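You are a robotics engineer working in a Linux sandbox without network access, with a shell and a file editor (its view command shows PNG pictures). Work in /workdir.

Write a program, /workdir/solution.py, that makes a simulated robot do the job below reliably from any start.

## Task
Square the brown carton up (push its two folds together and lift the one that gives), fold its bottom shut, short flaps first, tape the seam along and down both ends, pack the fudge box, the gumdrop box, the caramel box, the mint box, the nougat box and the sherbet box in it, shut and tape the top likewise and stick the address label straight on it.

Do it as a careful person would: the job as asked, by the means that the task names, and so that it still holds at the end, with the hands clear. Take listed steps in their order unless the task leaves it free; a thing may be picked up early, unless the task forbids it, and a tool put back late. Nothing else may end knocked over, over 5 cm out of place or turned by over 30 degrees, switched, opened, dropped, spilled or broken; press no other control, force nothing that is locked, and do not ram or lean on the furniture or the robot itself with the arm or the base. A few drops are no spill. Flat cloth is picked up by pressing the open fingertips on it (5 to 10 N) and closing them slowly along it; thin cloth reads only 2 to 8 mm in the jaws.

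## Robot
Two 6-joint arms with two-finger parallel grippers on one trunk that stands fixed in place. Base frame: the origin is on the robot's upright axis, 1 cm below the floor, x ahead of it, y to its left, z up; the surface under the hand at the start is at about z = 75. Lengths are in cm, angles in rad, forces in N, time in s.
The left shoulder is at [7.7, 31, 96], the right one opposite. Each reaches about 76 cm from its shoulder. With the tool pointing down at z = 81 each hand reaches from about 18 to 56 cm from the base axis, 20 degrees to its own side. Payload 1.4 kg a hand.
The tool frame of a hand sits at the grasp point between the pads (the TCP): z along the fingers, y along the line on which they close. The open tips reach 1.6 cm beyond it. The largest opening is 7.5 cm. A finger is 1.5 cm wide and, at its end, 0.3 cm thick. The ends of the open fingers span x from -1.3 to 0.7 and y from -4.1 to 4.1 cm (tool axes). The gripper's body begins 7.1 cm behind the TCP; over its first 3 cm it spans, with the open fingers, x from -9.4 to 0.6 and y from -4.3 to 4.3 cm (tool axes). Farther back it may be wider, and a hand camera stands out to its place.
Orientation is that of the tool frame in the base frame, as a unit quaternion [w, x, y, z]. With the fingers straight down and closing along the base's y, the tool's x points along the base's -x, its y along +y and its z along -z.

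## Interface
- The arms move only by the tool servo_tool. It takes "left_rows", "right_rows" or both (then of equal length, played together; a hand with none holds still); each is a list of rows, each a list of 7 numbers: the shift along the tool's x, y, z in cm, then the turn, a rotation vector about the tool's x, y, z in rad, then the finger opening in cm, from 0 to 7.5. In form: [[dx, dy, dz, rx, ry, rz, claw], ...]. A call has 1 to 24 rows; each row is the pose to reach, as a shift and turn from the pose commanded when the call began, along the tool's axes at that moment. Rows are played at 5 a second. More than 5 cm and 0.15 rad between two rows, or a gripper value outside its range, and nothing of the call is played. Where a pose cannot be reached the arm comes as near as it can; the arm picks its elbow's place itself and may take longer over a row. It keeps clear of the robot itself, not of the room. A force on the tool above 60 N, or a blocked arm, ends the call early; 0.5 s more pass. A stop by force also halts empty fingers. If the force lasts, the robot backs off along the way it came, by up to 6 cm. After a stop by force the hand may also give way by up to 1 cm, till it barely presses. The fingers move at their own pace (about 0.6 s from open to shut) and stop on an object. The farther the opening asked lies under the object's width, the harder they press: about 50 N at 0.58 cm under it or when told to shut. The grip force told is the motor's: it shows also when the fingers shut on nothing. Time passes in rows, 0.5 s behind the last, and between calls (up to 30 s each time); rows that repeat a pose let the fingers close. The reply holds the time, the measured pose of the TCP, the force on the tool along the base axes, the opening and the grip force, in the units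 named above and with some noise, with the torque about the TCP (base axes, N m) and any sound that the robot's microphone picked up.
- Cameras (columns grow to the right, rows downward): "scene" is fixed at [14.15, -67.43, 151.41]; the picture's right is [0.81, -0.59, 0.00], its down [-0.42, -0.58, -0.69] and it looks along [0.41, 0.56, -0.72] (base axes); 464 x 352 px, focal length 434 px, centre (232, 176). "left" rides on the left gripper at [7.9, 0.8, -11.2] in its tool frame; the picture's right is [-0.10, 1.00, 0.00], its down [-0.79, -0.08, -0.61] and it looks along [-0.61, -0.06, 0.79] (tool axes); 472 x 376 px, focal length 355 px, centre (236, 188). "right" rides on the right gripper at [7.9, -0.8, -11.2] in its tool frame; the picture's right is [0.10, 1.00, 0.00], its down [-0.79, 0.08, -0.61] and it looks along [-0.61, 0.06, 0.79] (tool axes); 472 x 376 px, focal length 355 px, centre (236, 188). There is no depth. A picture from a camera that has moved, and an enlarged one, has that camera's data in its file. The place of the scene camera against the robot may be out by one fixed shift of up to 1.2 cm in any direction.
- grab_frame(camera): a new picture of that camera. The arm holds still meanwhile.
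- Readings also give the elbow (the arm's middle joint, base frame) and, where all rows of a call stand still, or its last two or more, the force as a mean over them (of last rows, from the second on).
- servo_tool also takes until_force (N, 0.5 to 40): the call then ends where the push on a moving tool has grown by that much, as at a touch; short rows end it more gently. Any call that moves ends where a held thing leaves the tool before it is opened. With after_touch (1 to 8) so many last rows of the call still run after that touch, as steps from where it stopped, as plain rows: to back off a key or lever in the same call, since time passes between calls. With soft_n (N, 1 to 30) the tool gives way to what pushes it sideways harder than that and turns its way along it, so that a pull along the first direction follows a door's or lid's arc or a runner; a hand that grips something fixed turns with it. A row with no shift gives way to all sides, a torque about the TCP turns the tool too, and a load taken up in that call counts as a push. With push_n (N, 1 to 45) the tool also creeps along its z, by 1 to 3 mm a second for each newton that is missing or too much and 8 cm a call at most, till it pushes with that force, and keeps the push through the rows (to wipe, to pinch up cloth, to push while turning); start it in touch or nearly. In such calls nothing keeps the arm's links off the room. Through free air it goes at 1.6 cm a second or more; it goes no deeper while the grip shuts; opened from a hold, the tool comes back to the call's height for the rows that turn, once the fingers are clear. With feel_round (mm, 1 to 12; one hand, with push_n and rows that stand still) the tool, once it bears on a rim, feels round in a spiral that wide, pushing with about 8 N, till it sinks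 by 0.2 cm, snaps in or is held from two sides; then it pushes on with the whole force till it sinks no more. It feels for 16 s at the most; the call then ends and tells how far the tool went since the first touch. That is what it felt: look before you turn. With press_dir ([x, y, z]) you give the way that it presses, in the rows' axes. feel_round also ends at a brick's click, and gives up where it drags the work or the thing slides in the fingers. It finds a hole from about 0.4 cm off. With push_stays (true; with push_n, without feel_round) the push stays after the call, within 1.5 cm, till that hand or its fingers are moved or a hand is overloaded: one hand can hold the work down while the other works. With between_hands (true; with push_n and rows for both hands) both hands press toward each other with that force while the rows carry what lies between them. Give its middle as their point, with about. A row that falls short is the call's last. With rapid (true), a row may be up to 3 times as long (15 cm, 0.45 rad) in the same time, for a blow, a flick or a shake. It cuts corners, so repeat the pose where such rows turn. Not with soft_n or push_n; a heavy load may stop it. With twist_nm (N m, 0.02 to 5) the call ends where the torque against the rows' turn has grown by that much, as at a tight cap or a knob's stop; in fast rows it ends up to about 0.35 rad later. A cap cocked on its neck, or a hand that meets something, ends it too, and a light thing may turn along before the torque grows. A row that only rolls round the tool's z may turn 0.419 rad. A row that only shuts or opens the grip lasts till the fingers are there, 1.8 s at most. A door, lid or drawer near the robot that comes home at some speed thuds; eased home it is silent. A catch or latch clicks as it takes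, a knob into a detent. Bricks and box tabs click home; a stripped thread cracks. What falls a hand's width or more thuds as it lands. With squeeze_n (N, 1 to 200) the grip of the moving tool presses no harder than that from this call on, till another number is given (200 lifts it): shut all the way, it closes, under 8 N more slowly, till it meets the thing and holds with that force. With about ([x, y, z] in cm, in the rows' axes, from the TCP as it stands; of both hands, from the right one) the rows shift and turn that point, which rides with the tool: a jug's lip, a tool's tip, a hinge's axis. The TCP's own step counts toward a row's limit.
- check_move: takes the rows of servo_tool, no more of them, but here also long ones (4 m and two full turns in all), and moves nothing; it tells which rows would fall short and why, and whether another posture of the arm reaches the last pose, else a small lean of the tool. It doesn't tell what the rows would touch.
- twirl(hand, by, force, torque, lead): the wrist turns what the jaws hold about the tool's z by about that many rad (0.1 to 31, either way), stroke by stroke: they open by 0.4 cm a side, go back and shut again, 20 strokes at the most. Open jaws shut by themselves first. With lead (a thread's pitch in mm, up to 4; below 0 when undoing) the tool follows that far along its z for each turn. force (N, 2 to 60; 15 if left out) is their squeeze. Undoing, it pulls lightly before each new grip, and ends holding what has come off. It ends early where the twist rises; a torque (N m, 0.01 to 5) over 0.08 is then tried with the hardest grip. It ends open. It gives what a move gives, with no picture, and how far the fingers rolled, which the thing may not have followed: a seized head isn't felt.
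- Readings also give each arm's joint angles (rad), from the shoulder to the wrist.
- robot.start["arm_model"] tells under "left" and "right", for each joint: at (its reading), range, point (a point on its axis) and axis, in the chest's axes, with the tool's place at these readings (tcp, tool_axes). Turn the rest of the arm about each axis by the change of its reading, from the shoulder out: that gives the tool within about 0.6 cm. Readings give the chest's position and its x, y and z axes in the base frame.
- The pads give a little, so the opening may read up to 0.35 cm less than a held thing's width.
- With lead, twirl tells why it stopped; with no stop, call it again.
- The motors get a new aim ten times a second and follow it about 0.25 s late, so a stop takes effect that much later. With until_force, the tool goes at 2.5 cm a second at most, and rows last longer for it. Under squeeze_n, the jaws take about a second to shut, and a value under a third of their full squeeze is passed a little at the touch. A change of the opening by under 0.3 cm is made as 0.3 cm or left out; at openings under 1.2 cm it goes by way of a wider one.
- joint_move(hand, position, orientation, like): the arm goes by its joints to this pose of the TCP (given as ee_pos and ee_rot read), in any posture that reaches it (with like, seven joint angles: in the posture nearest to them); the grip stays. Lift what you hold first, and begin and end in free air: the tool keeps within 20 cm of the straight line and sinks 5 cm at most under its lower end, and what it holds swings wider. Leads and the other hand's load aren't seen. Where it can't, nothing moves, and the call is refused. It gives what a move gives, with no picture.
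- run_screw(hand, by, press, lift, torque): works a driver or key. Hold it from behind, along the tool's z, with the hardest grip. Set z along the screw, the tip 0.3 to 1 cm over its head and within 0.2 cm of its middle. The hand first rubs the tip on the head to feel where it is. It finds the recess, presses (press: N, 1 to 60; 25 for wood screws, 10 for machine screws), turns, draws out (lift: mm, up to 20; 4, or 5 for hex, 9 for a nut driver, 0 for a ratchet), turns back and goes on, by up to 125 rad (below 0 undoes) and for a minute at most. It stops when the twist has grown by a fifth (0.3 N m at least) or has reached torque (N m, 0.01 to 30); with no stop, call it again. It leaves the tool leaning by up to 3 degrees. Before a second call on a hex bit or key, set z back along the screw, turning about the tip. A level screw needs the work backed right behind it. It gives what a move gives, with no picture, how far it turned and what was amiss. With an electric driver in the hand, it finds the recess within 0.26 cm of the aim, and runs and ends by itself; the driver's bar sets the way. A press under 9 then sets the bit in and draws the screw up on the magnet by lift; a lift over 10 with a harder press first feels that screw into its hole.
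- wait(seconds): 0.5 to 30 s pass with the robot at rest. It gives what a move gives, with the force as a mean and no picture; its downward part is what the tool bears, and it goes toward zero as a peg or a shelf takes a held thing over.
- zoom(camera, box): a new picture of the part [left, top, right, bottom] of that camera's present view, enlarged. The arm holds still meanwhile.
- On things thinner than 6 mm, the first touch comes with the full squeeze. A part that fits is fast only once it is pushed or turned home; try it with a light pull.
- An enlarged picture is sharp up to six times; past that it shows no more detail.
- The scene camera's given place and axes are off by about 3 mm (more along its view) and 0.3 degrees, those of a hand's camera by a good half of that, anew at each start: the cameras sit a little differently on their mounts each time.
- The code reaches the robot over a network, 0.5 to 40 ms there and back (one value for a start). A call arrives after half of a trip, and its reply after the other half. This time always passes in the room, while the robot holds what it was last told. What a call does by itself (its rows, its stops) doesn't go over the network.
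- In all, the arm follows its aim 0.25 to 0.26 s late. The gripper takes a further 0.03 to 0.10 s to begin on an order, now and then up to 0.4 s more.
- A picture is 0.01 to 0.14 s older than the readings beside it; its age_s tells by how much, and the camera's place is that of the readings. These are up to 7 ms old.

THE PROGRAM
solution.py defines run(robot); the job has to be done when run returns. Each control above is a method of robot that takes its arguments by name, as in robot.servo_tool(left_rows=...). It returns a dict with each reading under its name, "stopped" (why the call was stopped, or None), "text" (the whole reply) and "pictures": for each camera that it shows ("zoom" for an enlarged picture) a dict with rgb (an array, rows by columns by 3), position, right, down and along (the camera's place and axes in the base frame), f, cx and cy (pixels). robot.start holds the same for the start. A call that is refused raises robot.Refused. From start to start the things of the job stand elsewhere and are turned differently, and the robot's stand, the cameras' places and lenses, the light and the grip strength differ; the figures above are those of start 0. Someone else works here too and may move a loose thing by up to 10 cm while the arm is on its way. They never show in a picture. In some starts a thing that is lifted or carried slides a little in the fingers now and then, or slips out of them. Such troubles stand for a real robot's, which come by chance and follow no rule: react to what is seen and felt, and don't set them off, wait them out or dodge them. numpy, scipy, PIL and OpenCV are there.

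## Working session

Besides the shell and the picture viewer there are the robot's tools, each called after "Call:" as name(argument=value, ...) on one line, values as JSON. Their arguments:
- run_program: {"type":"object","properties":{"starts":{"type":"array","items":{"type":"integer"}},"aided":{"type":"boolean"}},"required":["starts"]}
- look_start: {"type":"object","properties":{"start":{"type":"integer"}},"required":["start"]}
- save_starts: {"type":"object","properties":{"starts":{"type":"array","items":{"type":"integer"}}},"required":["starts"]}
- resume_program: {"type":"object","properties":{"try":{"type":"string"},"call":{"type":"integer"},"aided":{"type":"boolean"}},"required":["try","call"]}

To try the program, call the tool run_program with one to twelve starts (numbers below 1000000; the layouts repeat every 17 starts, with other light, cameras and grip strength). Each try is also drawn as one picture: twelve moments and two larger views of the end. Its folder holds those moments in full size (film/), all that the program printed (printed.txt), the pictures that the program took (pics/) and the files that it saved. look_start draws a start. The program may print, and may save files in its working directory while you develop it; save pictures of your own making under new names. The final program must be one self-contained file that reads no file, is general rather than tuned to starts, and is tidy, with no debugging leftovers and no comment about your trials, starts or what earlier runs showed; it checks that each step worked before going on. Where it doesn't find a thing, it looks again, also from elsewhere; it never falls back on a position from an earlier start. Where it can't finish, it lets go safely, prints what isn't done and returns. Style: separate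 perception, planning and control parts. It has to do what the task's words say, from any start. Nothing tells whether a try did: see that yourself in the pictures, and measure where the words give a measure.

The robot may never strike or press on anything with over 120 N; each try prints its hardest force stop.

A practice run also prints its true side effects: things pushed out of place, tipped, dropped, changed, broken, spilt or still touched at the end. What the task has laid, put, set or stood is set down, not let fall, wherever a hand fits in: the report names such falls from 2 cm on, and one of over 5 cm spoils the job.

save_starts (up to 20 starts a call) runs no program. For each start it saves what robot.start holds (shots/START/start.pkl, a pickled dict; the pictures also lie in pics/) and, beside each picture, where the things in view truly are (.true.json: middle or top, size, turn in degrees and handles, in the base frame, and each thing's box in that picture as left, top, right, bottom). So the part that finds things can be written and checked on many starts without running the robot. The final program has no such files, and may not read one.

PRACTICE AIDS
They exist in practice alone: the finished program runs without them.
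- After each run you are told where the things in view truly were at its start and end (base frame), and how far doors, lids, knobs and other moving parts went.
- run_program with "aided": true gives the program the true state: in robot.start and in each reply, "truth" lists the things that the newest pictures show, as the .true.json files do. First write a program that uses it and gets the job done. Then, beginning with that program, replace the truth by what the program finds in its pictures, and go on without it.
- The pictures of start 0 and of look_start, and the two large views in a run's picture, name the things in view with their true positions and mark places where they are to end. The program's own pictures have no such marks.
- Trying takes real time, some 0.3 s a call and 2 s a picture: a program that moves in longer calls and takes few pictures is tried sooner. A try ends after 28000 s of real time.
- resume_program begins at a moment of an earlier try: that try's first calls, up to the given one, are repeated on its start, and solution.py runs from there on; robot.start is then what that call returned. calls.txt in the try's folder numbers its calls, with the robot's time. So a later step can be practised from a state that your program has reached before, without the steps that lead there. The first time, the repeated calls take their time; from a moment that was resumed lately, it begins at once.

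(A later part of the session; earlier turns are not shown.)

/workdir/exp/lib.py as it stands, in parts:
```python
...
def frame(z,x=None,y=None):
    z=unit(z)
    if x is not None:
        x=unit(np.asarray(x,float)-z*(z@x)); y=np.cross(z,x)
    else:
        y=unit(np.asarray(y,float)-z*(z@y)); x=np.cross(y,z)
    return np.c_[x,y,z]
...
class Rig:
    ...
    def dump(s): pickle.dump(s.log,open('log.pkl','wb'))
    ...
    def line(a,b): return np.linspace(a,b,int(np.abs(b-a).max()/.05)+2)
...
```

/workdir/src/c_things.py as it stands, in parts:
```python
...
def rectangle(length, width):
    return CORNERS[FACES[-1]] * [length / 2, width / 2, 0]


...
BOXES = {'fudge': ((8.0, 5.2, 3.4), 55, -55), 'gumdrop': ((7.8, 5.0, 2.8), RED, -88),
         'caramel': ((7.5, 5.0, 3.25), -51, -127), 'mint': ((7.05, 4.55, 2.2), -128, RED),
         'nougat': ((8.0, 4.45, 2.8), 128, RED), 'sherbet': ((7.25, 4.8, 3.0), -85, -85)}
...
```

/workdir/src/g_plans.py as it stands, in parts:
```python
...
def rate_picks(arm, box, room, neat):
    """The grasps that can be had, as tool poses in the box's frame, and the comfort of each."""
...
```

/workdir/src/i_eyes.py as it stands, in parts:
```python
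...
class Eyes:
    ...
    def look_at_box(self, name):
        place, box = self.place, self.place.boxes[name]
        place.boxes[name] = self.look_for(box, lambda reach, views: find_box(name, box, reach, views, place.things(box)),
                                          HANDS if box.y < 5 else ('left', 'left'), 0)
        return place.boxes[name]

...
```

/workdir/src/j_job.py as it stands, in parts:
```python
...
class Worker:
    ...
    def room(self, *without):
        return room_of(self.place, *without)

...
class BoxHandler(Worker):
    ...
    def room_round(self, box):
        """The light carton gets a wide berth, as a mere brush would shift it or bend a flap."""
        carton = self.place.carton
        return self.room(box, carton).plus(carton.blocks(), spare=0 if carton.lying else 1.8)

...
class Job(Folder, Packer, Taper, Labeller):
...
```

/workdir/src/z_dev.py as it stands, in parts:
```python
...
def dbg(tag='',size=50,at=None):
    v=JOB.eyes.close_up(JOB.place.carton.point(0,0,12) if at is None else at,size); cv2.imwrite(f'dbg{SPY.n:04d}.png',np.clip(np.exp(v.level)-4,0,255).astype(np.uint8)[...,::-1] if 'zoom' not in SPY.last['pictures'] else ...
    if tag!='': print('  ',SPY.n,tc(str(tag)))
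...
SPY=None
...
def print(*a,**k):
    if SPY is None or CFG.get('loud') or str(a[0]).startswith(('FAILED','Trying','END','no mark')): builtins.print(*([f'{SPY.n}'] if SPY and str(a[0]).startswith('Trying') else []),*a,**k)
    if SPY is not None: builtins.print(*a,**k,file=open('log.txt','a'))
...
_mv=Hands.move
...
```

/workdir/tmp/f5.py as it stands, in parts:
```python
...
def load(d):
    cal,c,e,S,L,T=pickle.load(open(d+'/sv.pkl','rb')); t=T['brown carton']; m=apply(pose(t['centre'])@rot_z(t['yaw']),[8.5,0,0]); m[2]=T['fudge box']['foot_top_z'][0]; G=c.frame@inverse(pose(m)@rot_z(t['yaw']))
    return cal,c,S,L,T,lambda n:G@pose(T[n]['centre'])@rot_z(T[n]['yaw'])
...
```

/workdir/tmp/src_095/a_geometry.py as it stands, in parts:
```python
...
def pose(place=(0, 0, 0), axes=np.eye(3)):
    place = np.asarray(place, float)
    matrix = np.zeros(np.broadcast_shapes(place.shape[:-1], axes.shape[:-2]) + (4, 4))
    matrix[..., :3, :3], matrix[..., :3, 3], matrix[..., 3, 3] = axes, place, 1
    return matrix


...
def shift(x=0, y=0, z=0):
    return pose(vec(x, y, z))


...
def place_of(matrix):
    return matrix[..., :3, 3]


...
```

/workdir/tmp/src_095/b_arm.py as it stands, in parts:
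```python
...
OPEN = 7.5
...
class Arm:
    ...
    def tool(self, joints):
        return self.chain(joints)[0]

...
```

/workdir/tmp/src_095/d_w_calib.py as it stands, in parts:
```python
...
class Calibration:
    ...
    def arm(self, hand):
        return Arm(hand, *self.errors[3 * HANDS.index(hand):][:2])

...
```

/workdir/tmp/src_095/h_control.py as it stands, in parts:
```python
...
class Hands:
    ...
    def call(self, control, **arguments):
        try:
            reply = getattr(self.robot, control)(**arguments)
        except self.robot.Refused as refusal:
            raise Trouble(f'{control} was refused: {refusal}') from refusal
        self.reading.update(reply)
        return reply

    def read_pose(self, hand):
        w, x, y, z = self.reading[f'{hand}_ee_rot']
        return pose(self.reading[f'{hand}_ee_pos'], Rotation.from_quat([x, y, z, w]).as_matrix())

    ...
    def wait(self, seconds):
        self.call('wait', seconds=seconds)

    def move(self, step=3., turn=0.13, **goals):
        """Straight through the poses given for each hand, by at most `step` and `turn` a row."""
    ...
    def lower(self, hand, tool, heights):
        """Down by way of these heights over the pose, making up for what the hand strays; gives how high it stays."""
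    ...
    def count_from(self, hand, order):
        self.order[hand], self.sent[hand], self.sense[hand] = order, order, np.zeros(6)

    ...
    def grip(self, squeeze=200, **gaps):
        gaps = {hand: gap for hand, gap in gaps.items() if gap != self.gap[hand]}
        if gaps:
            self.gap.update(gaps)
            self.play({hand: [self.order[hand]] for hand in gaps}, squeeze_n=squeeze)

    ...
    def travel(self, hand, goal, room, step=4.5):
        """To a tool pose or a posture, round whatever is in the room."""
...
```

Call:
resume_program(try="101_start6", call=61)

```text
start 6: the program ran to its end; ended at 235 s after 116 calls; force stops 0; side effects: none; picture: runs/103_start6/film.png
truly, at the start (base frame, cm): brown carton middle [45.2, -4.4, 74.2], turned -111.0 degrees; fudge box middle [27.3, 17.7, 75.6], turned -115.0 degrees; brown carton inside top [41.0, -2.8, 82.8], turned -111.0 degrees; gumdrop box middle [29.5, 27.8, 75.3], turned -112.0 degrees; caramel box middle [41.0, 22.1, 75.5], turned -98.0 degrees; mint box middle [63.0, 19.7, 75.0], turned -176.0 degrees; nougat box middle [50.8, 17.8, 75.3], turned -84.0 degrees; sherbet box middle [41.2, 35.2, 75.4], turned 2.0 degrees; address label middle [64.1, -36.0, 81.5], turned -113.0 degrees; brown carton back bottom flap middle [30.4, -16.9, 75.1], turned to 0.0 degrees (shut 90.0, open 0.0); brown carton right bottom flap middle [29.5, -20.4, 74.5], turned to -0.0 degrees (shut 90.0, open 0.0); brown carton back wall middle [39.2, -20.3, 75.1], turned to 178.0 degrees (shut 90.0, open 0.0); brown carton front bottom flap middle [36.4, -1.0, 74.2], turned to 0.0 degrees (shut 90.0, open 0.0); brown carton left bottom flap middle [38.0, 2.1, 74.8], turned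 to 0.0 degrees (shut 90.0, open 0.0); brown carton right wall middle [37.9, -23.6, 74.5], turned to 2.0 degrees (shut 90.0, open 0.0); brown carton left wall middle [46.4, -1.1, 74.8], turned to 2.0 degrees (shut 90.0, open 0.0)
truly, at the end (base frame, cm): fudge box middle [27.4, 17.7, 75.6], turned -116.0 degrees; brown carton inside top [41.0, -2.8, 82.8], turned -111.0 degrees; gumdrop box middle [29.5, 27.8, 75.3], turned -112.0 degrees; caramel box middle [41.0, 22.1, 75.5], turned -98.0 degrees; mint box middle [63.0, 19.7, 75.0], turned -176.0 degrees; nougat box middle [50.8, 17.8, 75.3], turned -84.0 degrees; sherbet box middle [41.2, 35.2, 75.4], turned 2.0 degrees; address label middle [64.1, -36.0, 81.5], turned -113.0 degrees; brown carton left bottom flap middle [38.0, 2.1, 74.8], turned to 0.0 degrees (shut 90.0, open 0.0); brown carton front bottom flap middle [36.4, -1.0, 74.2], turned to 0.0 degrees (shut 90.0, open 0.0); brown carton left wall middle [46.4, -1.1, 74.8], turned to 2.0 degrees (shut 90.0, open 0.0); brown carton back bottom flap middle [30.4, -16.9, 75.1], turned to 0.0 degrees (shut 90.0, open 0.0); brown carton left top flap middle [54.8, -4.3, 74.8], turned to 0.0 degrees (shut 90.0, open 0.0); brown carton front top flap middle [54.0, -7.7, 74.2], turned to 0.0 degrees (shut 90.0, open 0.0); brown carton right bottom flap middle [29.5, -20.4, 74.5], turned to -0.0 degrees (shut 90.0, open 0.0); brown carton back wall middle [39.2, -20.3, 75.1], turned to 178.0 degrees (shut 90.0, open 0.0)
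truly, parts that move: brown carton back bottom flap turns from 90 (shut) to 0 (open) degrees: 0 at the start, 0 to 0 on the way, 0 at the end; brown carton right bottom flap turns from 90 (shut) to 0 (open) degrees: -0 at the start, -0 to -0 on the way, -0 at the end; brown carton back wall turns from 90 (shut) to 0 (open) degrees: 178 at the start, 178 to 178 on the way, 178 at the end; brown carton front bottom flap turns from 90 (shut) to 0 (open) degrees: 0 at the start, 0 to 0 on the way, 0 at the end; brown carton left bottom flap turns from 90 (shut) to 0 (open) degrees: 0 at the start, 0 to 0 on the way, 0 at the end; brown carton right wall turns from 90 (shut) to 0 (open) degrees: 2 at the start, 2 to 2 on the way, 2 at the end; brown carton left wall turns from 90 (shut) to 0 (open) degrees: 2 at the start, 2 to 2 on the way, 2 at the end; brown carton left top flap turns from 90 (shut) to 0 (open) degrees: 0 at the start, 0 to 0 on the way, 0 at the end
0 5 0 3.30:4.77/7 4.30:4.77/8 5.30:4.77/7 6.30:4.77/7 7.30:4.77/7 8.30:4.77/7
0 5 0 3.00:4.77/7 4.00:4.77/7 5.00:4.77/7 6.00:4.77/7 7.00:4.77/7 8.00:4.77/7
0.15 5 0 1.60:5.26/0 2.60:4.77/6 3.60:4.77/6 4.60:4.77/6 5.60:4.77/6 6.60:4.77/6
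0.15 5 0 0.80:6.29/0 1.80:4.82/2 2.80:4.77/7 3.80:4.77/7 4.80:4.77/7 5.90:4.77/7
0.6 5 0 0.70:6.50/0 1.70:4.84/0 2.70:4.76/7 3.70:4.77/8 4.70:4.77/7 5.80:4.77/8
0.15 10 0 1.20:5.96/0 2.20:4.75/13 3.30:4.73/12 4.30:4.73/12 5.30:4.73/13 6.30:4.73/13
0 10 0 2.70:4.73/12 3.80:4.73/12 4.80:4.73/12 5.80:4.73/12 6.80:4.73/12 7.80:4.73/12
0.15 2 0 1.30:6.01/0 2.30:4.75/12 3.30:4.77/6 4.30:4.77/6 5.30:4.77/6 6.30:4.77/6
0 1 0 2.60:4.82/1 3.60:4.82/2 4.60:4.82/1 5.60:4.82/2 6.60:4.82/2 7.60:4.82/2
0 5 4 3.10:4.77/7 4.10:4.77/6 5.10:4.77/7 6.10:4.77/7 7.10:4.77/6 8.10:4.77/7
0.15 5 4 1.20:5.68/0 2.20:4.73/17 3.20:4.77/7 4.20:4.77/7 5.20:4.77/7 6.20:4.77/7
0 5 4.6 3.00:4.77/8 4.00:4.77/7 5.00:4.77/8 6.10:4.77/7 7.10:4.77/7 8.10:4.77/8
0.15 5 4.6 1.20:5.67/0 2.30:4.75/13 3.30:4.77/7 4.30:4.77/7 5.30:4.77/7 6.30:4.77/7
```

```bash
cd /workdir && python3 - <<'E'
import glob,re
for f in sorted(glob.glob('runs/08[89]_*/log.txt')):
    print(f)
    for l in open(f):
        if l.startswith('X'):
            p=l.split(); print(' ',*p[1:6], *( p[-2:] if p[5]!='-' else p[-1:]))
E
```

```text
runs/088_start1/log.txt
  fudge 5.4 G32 4 close -0.54=-0.38/0.1,-0.38/0.1,-0.46/0.2>-0.46/0.1 -0.05=0.07/0.0,0.00/0.4,0.00/0.0CRACK>0.00/0.1[z-0.1,t0]
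  gumdrop 5.2 GS 3 - -0.50=-0.30/0.1,-0.37/0.0,-0.37/0.2+-5.12/0.1>-5.12/0.1
  caramel 5.2 G50 15 - -0.53=-0.34/0.0,-0.45/0.1,-0.45/0.1>-0.45/0.0
  mint 4.7 G32 15 - -0.51=-0.33/0.1,-0.33/0.0,-0.44/0.1>-0.44/0.3
runs/088_start12/log.txt
  fudge 5.2 GS 4 close -0.53=-0.35/0.1,-0.43/0.0,-0.43/0.0+-5.20/0.0>-5.20/0.0 0.01=0.17/0.2,0.05/0.2,0.02/0.0CRACK+-0.58/5.3>-0.58/5.6[z1.9,t1]
runs/088_start3/log.txt
  fudge 5.1 G50 15 - -0.51=-0.26/0.1,-0.37/0.0,-0.43/0.0>-0.43/0.0
  gumdrop 4.9 G32 15 - -0.53=-0.35/0.0,-0.35/0.0,-0.46/0.1>-0.46/0.0
  caramel 4.9 GS 4 squeeze -0.57=-0.35/0.0,-0.43/0.0,-0.52/0.0+-4.90/16.9>-4.90/16.4 -0.07=0.09/0.0,0.00/1.1,-0.06/2.5+-0.43/4.9CRACK>-0.43/5.1[z2.0,t3]
  mint 4.4 G50 3 - -0.51=-0.31/0.1,-0.46/0.1,-0.46/0.0>-0.51/0.0
  nougat 4.3 G32 13 close -0.53=-0.33/0.1,-0.44/0.1,-0.47/0.1>-0.47/0.1 -0.12=-0.01/0.1,-0.01/0.0,-0.15/0.0CRACK>-0.15/0.1[z-0.3,t0]
  sherbet 4.7 GS 3 - -0.56=-0.38/0.0,-0.38/0.1,-0.47/0.1+-4.64/0.1>-4.64/0.0
runs/089_start1/log.txt
  fudge 5.4 0.5 10 close -0.06=1.3:0.07/0.2,1.1:0.00/0.8,1.6:-0.19/7.4>-0.19/6.9[z2.2,t2] -0.10=1.3:0.00/0.0,1.8:0.00/0.1,1.8:-0.16/0.0CRACK>-0.12/0.1
  gumdrop 5.2 0.7 12 - -0.09=1.7:0.04/0.1,1.3:-0.03/1.0,1.4:-0.07/3.2>-0.07/3.7
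  caramel 5.2 0.5 12 - -0.12=0.9:0.01/0.3,0.9:0.01/0.1,1.2:-0.15/13.0S>-0.15/12.8
  mint 4.7 0.7 7 close -0.07=1.1:0.09/0.1,1.1:-0.03/0.2,1.5:-0.14/10.1>-0.14/10.1 -0.13=1.1:-0.03/0.1,0.9:-0.03/0.1,1.9:-0.79/19.6SCRACK>-0.18/0.0[z0.0,t0]
runs/089_start12/log.txt
  fudge 5.2 0.7 4 close -0.09=1.3:0.09/0.1,1.3:0.02/1.5,1.3:-0.06/2.8>-0.06/2.8[z1.3,t3] -0.03=0.9:0.09/0.2,1.3:0.02/0.4,2.1:-0.02/0.0CRACK>-0.02/0.3
  gumdrop 5.0 0.5 7 close -0.10=0.9:0.07/0.3,1.4:0.00/2.4,0.9:-0.04/4.3>-0.04/3.8 -0.05=1.3:0.07/0.0,1.5:0.07/0.1,1.9:-0.12/0.1CRACK>-0.12/0.0[z-0.2,t0]
  caramel 5.0 0.7 12 - -0.07=0.9:0.11/0.2,1.3:0.03/1.4,2.0:-0.08/10.5S>-0.08/9.9
  mint 4.5 0.5 12 - -0.06=1.3:0.09/0.1,1.3:0.01/1.3,1.4:-0.02/3.4>-0.02/3.6
  nougat 4.4 0.7 3 close -0.10=1.4:0.08/0.1,1.6:0.00/2.2S,1.3:-0.03/3.2>-0.07/2.9 -0.06=1.2:0.04/0.5,0.9:0.04/1.0,1.5:-0.11/0.1CRACK>-0.11/0.1[z-0.2,t0]
  sherbet 4.8 0.5 12 - -0.04=1.1:0.12/0.4,1.6:0.01/0.9,0.9:-0.03/3.5>-0.03/2.9
runs/089_start3/log.txt
  fudge 5.1 0.5 12 close -0.13=1.3:0.00/0.1,1.3:-0.08/0.7,1.2:-0.26/6.1>-0.26/6.2[z2.5,t2] -0.16=1.1:-0.05/1.0,5.9:-0.05/0.8,1.9:-0.20/0.0CRACK>-0.20/0.2
  gumdrop 4.9 0.7 1 close close -0.21=5.7:-0.03/0.8,1.3:-0.09/2.1,1.5:-0.20/0.1SCRACK>-0.20/0.1[z-0.2,t0]
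  caramel 4.9 0.5 12 - -0.08=1.2:0.06/0.0,1.4:0.00/2.0,0.9:-0.03/3.0>-0.03/1.8
  mint 4.4 0.7 12 - -0.20=1.3:-0.05/0.1,1.4:-0.11/2.3,1.1:-0.14/3.6>-0.14/3.6
  nougat 4.3 0.5 9 close -0.12=1.4:0.02/0.1,1.3:-0.07/0.7,1.5:-0.27/5.3>-0.27/5.6 -0.15=1.3:-0.01/0.1,1.4:-0.09/0.8,2.9:-0.18/0.0CRACK>-0.18/0.0[z-0.2,t0]
  sherbet 4.7 0.7 12 - -0.19=1.1:-0.06/0.4,1.3:-0.12/1.2,1.4:-0.18/3.8>-0.18/2.7
```

```bash
cd /workdir && cat > tmp/o90.py <<'E'
import pickle,numpy as np,cv2
o=pickle.load(open('runs/090_start6/out.pkl','rb'))
tags=['two','mov','two4','rep','mov2','both','rapid']
img=np.full((2*330,4*330,3),255,np.uint8)
for k,t in enumerate(tags):
    r=[x for x in o if x[0]==t]
    X,Y=k%4*330,k//4*330
    cv2.putText(img,t,(X+10,Y+20),0,.6,(0,0,0))
    cv2.rectangle(img,(X+5,Y+5),(X+325,Y+325),(0,0,0))
    for f in (-.2,-.1,0,.1,.2,.3): cv2.line(img,(X+5,int(Y+210-f*500)),(X+325,int(Y+210-f*500)),(200,200,200))
    for x in r: cv2.circle(img,(int(X+15+(x[1]+.05)*1200),int(Y+210-min(x[3],.4)*500)),3,(255,0,0) if x[2]<1.05 else (0,160,0) if x[2]<2.2 else (0,0,255),-1)
cv2.imwrite('tmp/m.png',img)
E
python3 tmp/o90.py
```

```text
(no output)
```

View /workdir/tmp/m.png

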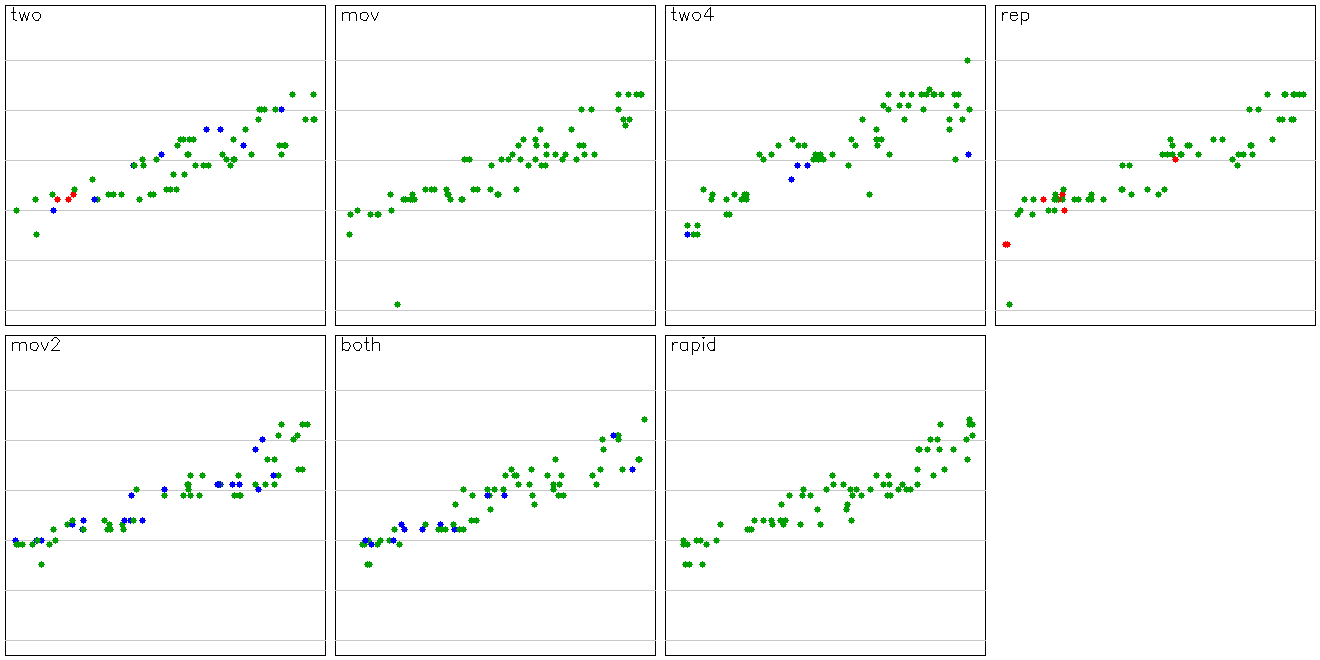

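```bash
cd /workdir && for r in 086_start1 087_start1; do echo "=== $r"; awk '/^def _exp/{f=1} f' runs/$r/solution.py | grep -n -i 'mode' | cut -c1-240; done; python3 - <<'E'
import glob,re
for f in sorted(glob.glob('runs/08[67]_*/log.txt')):
    print(f)
    for l in open(f):
        if l.startswith('X'):
            p=l.split(); print(' ',*p[1:6],'..', *p[-2:])
E
```

```text
=== 086_start1
13:        w=W[0]=min(SPY.truth[name+' box']['size'][:2]); mode=('A3','R4','D','A6','D4')[(k+n)%5]; n+=1; out=[]
15:            if mode=='A3': o=go([0],squeeze_n=3)
16:            if mode=='A6': o=go([0],squeeze_n=6)
17:            if mode=='R4': o=go(np.linspace(w+.9,w-.6,24),.03,squeeze_n=4)
18:            if mode=='D': o=go([w-.12],squeeze_n=200)
19:            if mode=='D4': o=go([w-.3],squeeze_n=4)
25:        print('X',name,w,mode,len(out),*out)
=== 087_start1
16:        w=W[0]=min(SPY.truth[name+' box']['size'][:2]); mode=('A2','P','D4','A5')[(k+n)%4]; n+=1; out=[]; w0=[]
19:            g,sq={'A2':(0,2),'A5':(0,5),'D4':(w-.3,4),'P':(w-.3,4) if i<2 else (np.mean(w0)-.17,200)}[mode]
27:        print('X',name,w,mode,len(out),','.join(ev) or '-',*out)
runs/086_start1/log.txt
  fudge 5.4 A3 11 2.4:-0.19/7 .. 2.3:-0.57/16 CRACK
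  gumdrop 5.2 R4 8 6.1:0.04/3 .. 6.6:-0.56/0 CRACK
  caramel 5.2 D 20 1.0:-0.15/12S .. 2.0:-0.11/0S CRACK
  mint 4.7 A6 4 2.7:-0.10/5 .. 3.4:-0.44/0 CRACK
runs/086_start11/log.txt
  fudge 5.0 A6 20 2.3:-0.10/6 .. 2.3:-0.10/4 2.3:-0.12/5
  gumdrop 4.8 D4 20 2.5:-0.07/4 .. 2.3:-0.10/10 2.3:-0.10/10
  caramel 4.8 A3 20 2.1:0.20/2 .. 3.0:-0.07/7 2.3:0.01/2
  mint 4.3 R4 2 6.8:-0.03/4 .. 7.3:-0.47/5 CRACK
  nougat 4.2 D 6 1.0:-0.17/11S .. 1.1:-0.15/0S CRACK
runs/086_start12/log.txt
  fudge 5.2 R4 1 11.9:-0.72/7 .. 11.9:-0.72/7 CRACK
  gumdrop 5.0 D 9 0.9:-0.04/4 .. 1.5:-0.12/0S CRACK
  caramel 5.0 A6 20 2.4:0.07/6 .. 2.4:-0.04/5 2.5:-0.04/7
  mint 4.5 D4 20 3.5:-0.28/16 .. 2.5:-0.28/0 2.8:-0.28/0
  nougat 4.4 A3 20 2.8:-0.07/3 .. 2.9:0.00/6 2.8:0.00/6
runs/086_start3/log.txt
  fudge 5.1 D4 20 2.2:-0.20/4 .. 2.2:-0.23/5 2.1:-0.23/5
  gumdrop 4.9 A3 5 5.5:1.07/7 .. 2.4:-0.46/12 CRACK
  caramel 4.9 R4 4 6.2:-0.12/4 .. 6.8:-0.61/12 CRACK
  mint 4.4 D 20 1.1:-0.08/3 .. 1.1:-0.08/2 1.0:-0.11/1
  nougat 4.3 A6 2 3.5:-0.44/6 .. 2.9:-0.56/7 CRACK
runs/086_start8/log.txt
  fudge 5.6 D 20 0.9:-0.13/0 .. 0.9:-0.08/1 0.9:-0.08/1
  gumdrop 5.4 A6 20 2.3:-0.07/7 .. 2.1:-0.07/7 2.1:0.00/8
  caramel 5.4 D4 20 2.1:-0.02/3 .. 2.6:-0.10/6 2.1:-0.12/7
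  mint 4.9 A3 20 2.9:0.28/6 .. 3.2:-0.22/5 2.5:-0.15/2
  sherbet 5.2 R4 7 44.3:0.30/2 .. 6.5:-0.45/6 CRACK
runs/087_start1/log.txt
  fudge 5.4 A2 1 close .. close 2.9:-0.54/19CRACK
  gumdrop 5.2 P 36 - .. 0.9:-0.03/0 0.9:-0.03/0>0.8:-0.03/0
  mint 4.7 D4 1 close .. close 3.4:-0.29/0SCRACK
runs/087_start11/log.txt
  fudge 5.0 A5 7 - .. 2.4:-0.14/5>3.1:-0.14/5 5.1:-5.00/0
  gumdrop 4.8 A2 7 - .. 2.5:-0.16/22>3.1:-0.10/7 5.1:-4.78/0
  mint 4.3 P 36 - .. 1.0:-0.50/0 1.0:-0.50/0>0.7:-0.50/0
  nougat 4.2 D4 36 - .. 2.8:-0.31/0 2.9:-0.31/0>0.8:-0.31/0
  sherbet 4.6 A5 36 - .. 3.3:0.01/7 2.7:0.03/5>0.7:0.03/4
runs/087_start12/log.txt
  fudge 5.2 P 23 close .. 0.9:-0.24/4>1.5:-0.24/4S 1.2:-0.28/0SCRACK
  gumdrop 5.0 D4 36 - .. 2.3:-0.19/0 2.3:-0.19/0>3.2:-0.19/0
  caramel 5.0 A5 14 - .. 2.8:0.00/6 5.4:-5.00/2>3.1:-5.00/2
  mint 4.5 A2 9 - .. 2.8:-0.25/3>0.7:-0.25/3 5.1:-4.50/0
  nougat 4.4 P 8 lift .. 1.1:-0.11/11 0.9:-0.15/10>1.2:-0.22/0SCRACK
  sherbet 4.8 D4 36 - .. 2.1:-0.47/0 2.2:-0.21/0>3.6:-0.40/3
runs/087_start3/log.txt
  fudge 5.1 A2 4 lift .. 2.6:-0.23/5 2.3:-0.29/11>2.2:-1.97/0SCRACK
  gumdrop 4.9 P 8 close .. 0.9:-0.12/6 1.4:-0.23/0SCRACK>3.1:-0.23/0
  caramel 4.9 D4 19 close .. 2.3:0.00/6>3.1:0.00/6 3.3:-0.26/0SCRACK
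  mint 4.4 A5 13 - .. 3.0:-0.14/5>3.1:-0.14/5 5.6:-4.40/12
  nougat 4.3 A2 22 - .. 2.3:0.57/5 2.4:0.72/1>1.7:-0.91/0S
  sherbet 4.7 P 36 - .. 0.9:0.20/0 0.9:0.20/0>0.7:0.20/0
```

```bash
cd /workdir && cat > tmp/x.py <<'E'
_steps=Job.steps
def _exp(s):
    hands=s.hands; R=SPY.r; out=[]; dice=np.random.default_rng(0)
    box=s.eyes.look_at_box('fudge')
    picks,comfort=rate_picks(hands.arm['left'],box,s.room_round(box),True); pick=box.frame@picks[comfort.argmax()]
    hands.grip(left=OPEN); hands.travel('left',shift(z=5)@pick,s.room()); hands.lower('left',pick,[4.8,4.1,3.6,0.2])
    rd=lambda r:(r.get('clock'),r.get('left_finger_gap'),r.get('left_finger_force'),r['stopped'])
    R.servo_tool(left_rows=[[0,0,0,0,0,0,0]],squeeze_n=20)
    for i in range(600):
        step=(.35,.65,1.5)[i%3]; g=dice.uniform(4.70,4.80); n=int(dice.integers(1,6))
        a=rd(R.servo_tool(left_rows=[[0,0,0,0,0,0,g+step]],squeeze_n=200))
        b=rd(R.servo_tool(left_rows=[[0,0,0,0,0,0,g]]*n,right_rows=[[0,0,(-1)**i*.8*(k+1)/n,0,0,0,7.5] for k in range(n)]))
        tr=[a,b]
        if b[2]>12 or b[1]>4.95 or b[3]: tr+=[rd(R.wait(seconds=.5)) for _ in range(2)]
        out.append((step,g,n,tr))
    pickle.dump(out,open('out.pkl','wb'))
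    R.servo_tool(left_rows=[[0,0,0,0,0,0,7.5]],squeeze_n=200)
    hands.move(left=shift(z=5)@pick)
Job.steps=lambda s:_steps(s)[:1]+[('exp',lambda:_exp(s))]
summary=lambda:None
E
./build tmp/x.py
```

```text
(no output)
```

Call:
resume_program(try="101_start6", call=61)

```text
start 6: the program ran to its end; ended at 1525 s after 1286 calls; force stops 0; side effects: none; picture: runs/104_start6/film.png
truly, at the start (base frame, cm): brown carton middle [45.2, -4.4, 74.2], turned -111.0 degrees; fudge box middle [27.3, 17.7, 75.6], turned -115.0 degrees; brown carton inside top [41.0, -2.8, 82.8], turned -111.0 degrees; gumdrop box middle [29.5, 27.8, 75.3], turned -112.0 degrees; caramel box middle [41.0, 22.1, 75.5], turned -98.0 degrees; mint box middle [63.0, 19.7, 75.0], turned -176.0 degrees; nougat box middle [50.8, 17.8, 75.3], turned -84.0 degrees; sherbet box middle [41.2, 35.2, 75.4], turned 2.0 degrees; address label middle [64.1, -36.0, 81.5], turned -113.0 degrees; brown carton back bottom flap middle [30.4, -16.9, 75.1], turned to 0.0 degrees (shut 90.0, open 0.0); brown carton right bottom flap middle [29.5, -20.4, 74.5], turned to -0.0 degrees (shut 90.0, open 0.0); brown carton back wall middle [39.2, -20.3, 75.1], turned to 178.0 degrees (shut 90.0, open 0.0); brown carton front bottom flap middle [36.4, -1.0, 74.2], turned to 0.0 degrees (shut 90.0, open 0.0); brown carton left bottom flap middle [38.0, 2.1, 74.8], turned to 0.0 degrees (shut 90.0, open 0.0); brown carton right wall middle [37.9, -23.6, 74.5], turned to 2.0 degrees (shut 90.0, open 0.0); brown carton left wall middle [46.4, -1.1, 74.8], turned to 2.0 degrees (shut 90.0, open 0.0)
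truly, at the end (base frame, cm): fudge box middle [27.3, 17.4, 75.6], turned -112.0 degrees; brown carton inside top [41.0, -2.8, 82.8], turned -111.0 degrees; gumdrop box middle [29.5, 27.8, 75.3], turned -112.0 degrees; caramel box middle [41.0, 22.1, 75.5], turned -98.0 degrees; mint box middle [63.0, 19.7, 75.0], turned -176.0 degrees; nougat box middle [50.8, 17.8, 75.3], turned -84.0 degrees; sherbet box middle [41.2, 35.2, 75.4], turned 2.0 degrees; address label middle [64.1, -36.0, 81.5], turned -113.0 degrees; brown carton left bottom flap middle [38.0, 2.1, 74.8], turned to 0.0 degrees (shut 90.0, open 0.0); brown carton front bottom flap middle [36.4, -1.0, 74.2], turned to 0.0 degrees (shut 90.0, open 0.0); brown carton left wall middle [46.4, -1.1, 74.8], turned to 2.0 degrees (shut 90.0, open 0.0); brown carton back bottom flap middle [30.4, -16.9, 75.1], turned to 0.0 degrees (shut 90.0, open 0.0); brown carton left top flap middle [54.8, -4.3, 74.8], turned to 0.0 degrees (shut 90.0, open 0.0); brown carton front top flap middle [54.0, -7.7, 74.2], turned to 0.0 degrees (shut 90.0, open 0.0); brown carton right bottom flap middle [29.5, -20.4, 74.5], turned to -0.0 degrees (shut 90.0, open 0.0); brown carton back wall middle [39.2, -20.3, 75.1], turned to 178.0 degrees (shut 90.0, open 0.0)
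truly, parts that move: brown carton back bottom flap turns from 90 (shut) to 0 (open) degrees: 0 at the start, 0 to 0 on the way, 0 at the end; brown carton right bottom flap turns from 90 (shut) to 0 (open) degrees: -0 at the start, -0 to -0 on the way, -0 at the end; brown carton back wall turns from 90 (shut) to 0 (open) degrees: 178 at the start, 178 to 178 on the way, 178 at the end; brown carton front bottom flap turns from 90 (shut) to 0 (open) degrees: 0 at the start, 0 to 0 on the way, 0 at the end; brown carton left bottom flap turns from 90 (shut) to 0 (open) degrees: 0 at the start, 0 to 0 on the way, 0 at the end; brown carton right wall turns from 90 (shut) to 0 (open) degrees: 2 at the start, 2 to 2 on the way, 2 at the end; brown carton left wall turns from 90 (shut) to 0 (open) degrees: 2 at the start, 2 to 2 on the way, 2 at the end; brown carton left top flap turns from 90 (shut) to 0 (open) degrees: 0 at the start, 0 to 0 on the way, 0 at the end
```

```bash
cd /workdir && cat > tmp/o90.py <<'E'
import pickle,numpy as np,cv2,glob
o=pickle.load(open(sorted(glob.glob('runs/*/out.pkl'))[-1],'rb'))
img=np.full((330,3*330,3),255,np.uint8)
for k,t in enumerate((.35,.65,1.5)):
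    r=[x for x in o if x[0]==t]; X,Y=k*330,0
    cv2.putText(img,str(t),(X+10,Y+20),0,.6,(0,0,0)); cv2.rectangle(img,(X+5,Y+5),(X+325,Y+325),(0,0,0))
    for f in (5,10,15,20): cv2.line(img,(X+5,int(Y+320-f*12)),(X+325,int(Y+320-f*12)),(200,200,200))
    for x in r: cv2.circle(img,(int(X+15+(x[1]-4.7)*3000),int(Y+320-min(x[3][1][2],26)*12)),3,(255,0,0),-1)
    print(t,[ (n,np.percentile([x[3][1][0]-x[3][0][0] for x in r if x[2]==n],[0,50,100]).round(1).tolist()) for n in range(1,6)])
    for x in r:
        if len(x[3])>2: print('  ',round(x[1],2),x[2],*[f'{c-x[3][0][0]:.1f}:{g}/{f}{"S" if s else ""}' for c,g,f,s in x[3]])
cv2.imwrite('tmp/m.png',img)
E
python3 tmp/o90.py | head -70
```

```text
0.35 [(1, [0.7, 1.2, 1.3]), (2, [0.9, 0.9, 1.8]), (3, [1.1, 1.1, 1.7]), (4, [1.3, 1.3, 1.9]), (5, [1.1, 1.5, 1.6])]
   4.71 2 0.0:5.05/0.2 1.0:4.61/45.7S 2.0:4.61/46.0 3.0:4.61/46.0
   4.76 5 0.0:5.1/0.0 1.5:4.61/45.0 2.5:4.61/45.1 3.6:4.61/45.3
   4.77 4 0.0:5.11/0.0 1.4:4.62/44.8 2.4:4.62/44.7 3.4:4.62/45.0
   4.73 5 0.0:5.07/0.0 1.1:4.62/46.5S 2.1:4.62/46.5 3.1:4.62/46.7
   4.76 2 0.0:5.08/0.1 1.1:4.63/45.4S 2.1:4.63/45.7 3.1:4.63/45.7
   4.79 2 0.0:5.12/0.0 0.9:4.65/46.1 1.9:4.65/45.6 2.9:4.65/45.5
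   4.8 4 0.0:5.14/0.0 1.4:4.66/45.4 2.4:4.66/45.6 3.4:4.66/45.8
   4.8 3 0.0:5.15/0.1 1.1:4.68/46.0 2.1:4.68/45.8 3.1:4.68/45.9
   4.79 2 0.0:5.14/0.0 1.0:4.68/47.0S 2.0:4.68/46.9 3.0:4.68/46.1
   4.79 2 0.0:5.14/0.0 1.1:4.7/47.1S 2.1:4.7/46.4 3.1:4.7/46.5
   4.7 1 0.0:5.15/0.1 0.7:4.8/19.0 1.7:4.84/11.1 2.7:4.84/11.5
   4.79 3 0.0:5.14/0.1 1.2:4.7/47.6S 2.2:4.7/46.8 3.2:4.7/47.1
   4.7 2 0.0:4.89/5.5 1.0:4.83/13.3 2.0:4.83/13.2 3.0:4.83/13.1
   4.7 2 0.0:4.89/5.2 0.9:4.83/13.3 1.9:4.83/13.1 3.0:4.83/13.1
0.65 [(1, [0.7, 1.2, 1.3]), (2, [0.9, 0.9, 1.6]), (3, [1.1, 1.1, 1.7]), (4, [1.0, 1.3, 1.9]), (5, [0.9, 1.5, 1.7])]
   4.7 5 0.0:5.33/0.1 1.0:4.61/46.2S 2.0:4.61/46.4 3.0:4.61/46.1
   4.72 4 0.0:5.35/0.0 1.0:4.61/46.1S 2.0:4.61/45.9 3.0:4.61/45.9
   4.74 5 0.0:5.39/0.0 0.9:4.61/45.9S 1.9:4.61/45.8 2.9:4.61/45.7
   4.76 4 0.0:5.4/0.1 1.0:4.63/45.1S 2.0:4.62/44.9 3.0:4.62/45.6
   4.78 1 0.0:5.42/0.1 1.2:4.63/45.4 2.3:4.63/45.0 3.3:4.63/44.5
   4.78 1 0.0:5.42/0.0 1.2:4.63/45.1 2.2:4.63/44.8 3.3:4.63/45.0
   4.72 2 0.0:5.36/0.1 1.4:4.82/6.5S 2.4:4.83/6.6 3.4:4.82/7.1
   4.76 3 0.0:5.4/0.1 1.4:4.66/46.9S 2.4:4.66/46.8 3.4:4.66/46.7
   4.79 1 0.0:5.43/0.1 1.2:4.69/47.0S 2.2:4.69/46.5 3.2:4.69/46.2
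   4.76 1 0.0:5.39/0.1 0.7:4.83/18.0 1.7:4.89/6.7 2.7:4.89/6.4
   4.7 5 0.0:5.35/0.1 1.5:4.83/13.3 2.5:4.83/12.6 3.6:4.83/12.9
   4.72 1 0.0:5.38/0.1 0.7:4.8/20.5 1.7:4.86/7.2 2.7:4.86/7.2
   4.7 4 0.0:5.35/0.0 1.3:4.84/13.3 2.3:4.84/13.4 3.3:4.84/13.6
1.5 [(1, [0.7, 1.2, 1.3]), (2, [0.9, 0.9, 1.5]), (3, [1.1, 1.1, 1.7]), (4, [1.2, 1.3, 1.9]), (5, [1.5, 1.5, 2.1])]
   4.75 5 0.0:6.3/0.1 1.5:4.61/44.9 2.5:4.61/45.3 3.5:4.61/44.5
   4.72 4 0.0:6.26/0.2 1.2:4.61/46.4S 2.2:4.61/46.1 3.2:4.61/46.5
   4.74 2 0.0:6.26/0.1 1.2:4.61/45.6S 2.2:4.61/46.3 3.2:4.61/45.8
   4.78 4 0.0:6.33/0.0 1.4:4.63/45.0 2.4:4.63/45.2 3.4:4.63/45.6
   4.79 4 0.0:6.33/0.1 1.4:4.65/45.5 2.4:4.65/45.1 3.4:4.63/45.4
   4.79 2 0.0:6.31/0.0 1.1:4.66/45.8S 2.1:4.65/45.6 3.1:4.65/45.4
   4.71 3 0.0:6.24/0.1 1.1:4.83/12.8 2.2:4.84/11.2 3.2:4.84/11.4
   4.75 1 0.0:6.29/0.2 0.7:4.84/12.6 1.7:4.89/7.3 2.7:4.89/7.4
   4.73 1 0.0:6.27/0.0 0.7:4.84/12.9 1.7:4.87/7.4 2.7:4.87/8.3
```

```bash
cd /workdir
cat > tmp/x.py <<'E'
_steps=Job.steps
def _rigid(s):
    hands=s.hands; R=SPY.r; out=[]; dice=np.random.default_rng(0)
    box=s.eyes.look_at_box('fudge')
    picks,comfort=rate_picks(hands.arm['left'],box,s.room_round(box),True); pick=box.frame@picks[comfort.argmax()]
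    hands.grip(left=OPEN); hands.travel('left',shift(z=5)@pick,s.room()); hands.lower('left',pick,[4.8,4.1,3.6,0.2])
    rd=lambda r:(r.get('clock'),r.get('left_finger_gap'),r.get('left_finger_force'),r['stopped'])
    R.servo_tool(left_rows=[[0,0,0,0,0,0,0]],squeeze_n=20)
    for i in range(300):
        sq=(8,3)[i%2]; step=(.32,.62)[i//2%2]; g=dice.uniform(4.70,4.80)
        tr=[rd(R.servo_tool(left_rows=[[0,0,0,0,0,0,g+step]],squeeze_n=sq))]
        tr.append(rd(R.servo_tool(left_rows=[[0,0,0,0,0,0,g]])))
        tr.append(rd(R.servo_tool(left_rows=[[0,0,0,0,0,0,0]],right_rows=[[0,0,(-1)**i*.8,0,0,0,7.5]],squeeze_n=3)))
        out.append((step,g,sq,tr))
    pickle.dump(out,open('out.pkl','wb'))
    R.servo_tool(left_rows=[[0,0,0,0,0,0,7.5]],squeeze_n=200)
    hands.move(left=shift(z=5)@pick)
def _exp(s):
    if abs(SPY.truth['fudge box']['centre'][0]-27.3)<.3 and abs(SPY.truth['fudge box']['centre'][1]-17.7)<.3: return _rigid(s)
    hands=s.hands; k=int(SPY.truth['fudge box']['centre'][0]*10); dice=np.random.default_rng(k)
    W=[0]; n=0; ev=[]
    def go(rows,tag,**k):
        t=hands.reading['clock']; r=hands.call('servo_tool',left_rows=rows,**k)
        if 'crack' in r['text']: ev.append(tag)
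        if r['stopped']: hands.count_from('left',hands.read_pose('left'))
        return f"{r['clock']-t:.1f}:{r['left_finger_gap']-W[0]:.2f}/{r['left_finger_force']:.1f}"+('S' if r['stopped'] else '')+('CRACK' if 'crack' in r['text'] else '')
    def mv(p):
        with contextlib.suppress(Trouble): _mv(hands,left=p,step=1.2)
        r=hands.reading
        if 'crack' in r['text']: ev.append('move')
        return f"{r['left_finger_gap']-W[0]:.2f}/{r['left_finger_force']:.1f}"+('S' if r['stopped'] else '')
    G=lambda *g:[[0,0,0,0,0,0,float(x)] for x in g]
    for name in BOXES:
        w=W[0]=min(SPY.truth[name+' box']['size'][:2]); mode=('P8','P8S3','P3','P3S3')[(k+n)%4]; out=[]; del ev[:]
        for i in range(18):
            if SPY.n>950: break
            try:
                if i%3==0:
                    box=s.eyes.look_at_box(name)
                    picks,comfort=rate_picks(hands.arm['left'],box,s.room_round(box),True); pick=box.frame@picks[comfort.argmax()]
                    hands.grip(left=OPEN); hands.travel('left',shift(z=5)@pick,s.room()); hands.move(left=shift(z=3.8)@pick)
                    pick=pose(place_of(shift(z=3.8)@pick-hands.tool('left')))@pick; hands.move(left=pick,step=1.2)
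            except Exception as e: break
            g=w+(.5 if i%3==0 else .2)+dice.uniform(0,.1); o=[]
            while True:
                o.append(go(G(g+.62,g),'close',squeeze_n=int(mode[1])))
                if hands.reading['left_finger_force']>=3 or ev or g<w-.5: break
                g-=.1
            hands.gap['left']=g
            o=f'{g-w:.2f}='+','.join(o[-2:])
            if 'S' in mode and not ev: hands.gap['left']=0; o+='+'+go(G(0),'squeeze',squeeze_n=3)
            o+='>'+mv([shift(z=z)@pick for z in (4,1,4)])
            if i%3==0: dbg('',20,box.place); t=SPY.truth[name+' box']; o+=f"[z{t['foot_top_z'][0]-s.place.table:.1f},t{t['tilt']}]"
            mv(pick); out.append(o); hands.gap['left']=w+1.3; go(G(w+1.3),'open')
            if i%3==2 or ev: mv(shift(z=6)@pick)
            if ev: mv(shift(z=6)@pick); break
        if out: n+=1; print('X',name,w,mode,len(out),','.join(ev) or '-',*out)
Job.steps=lambda s:_steps(s)[:1]+[('exp',lambda:_exp(s))]
summary=lambda:None
E
./build tmp/x.py
```

```text
(no output)
```

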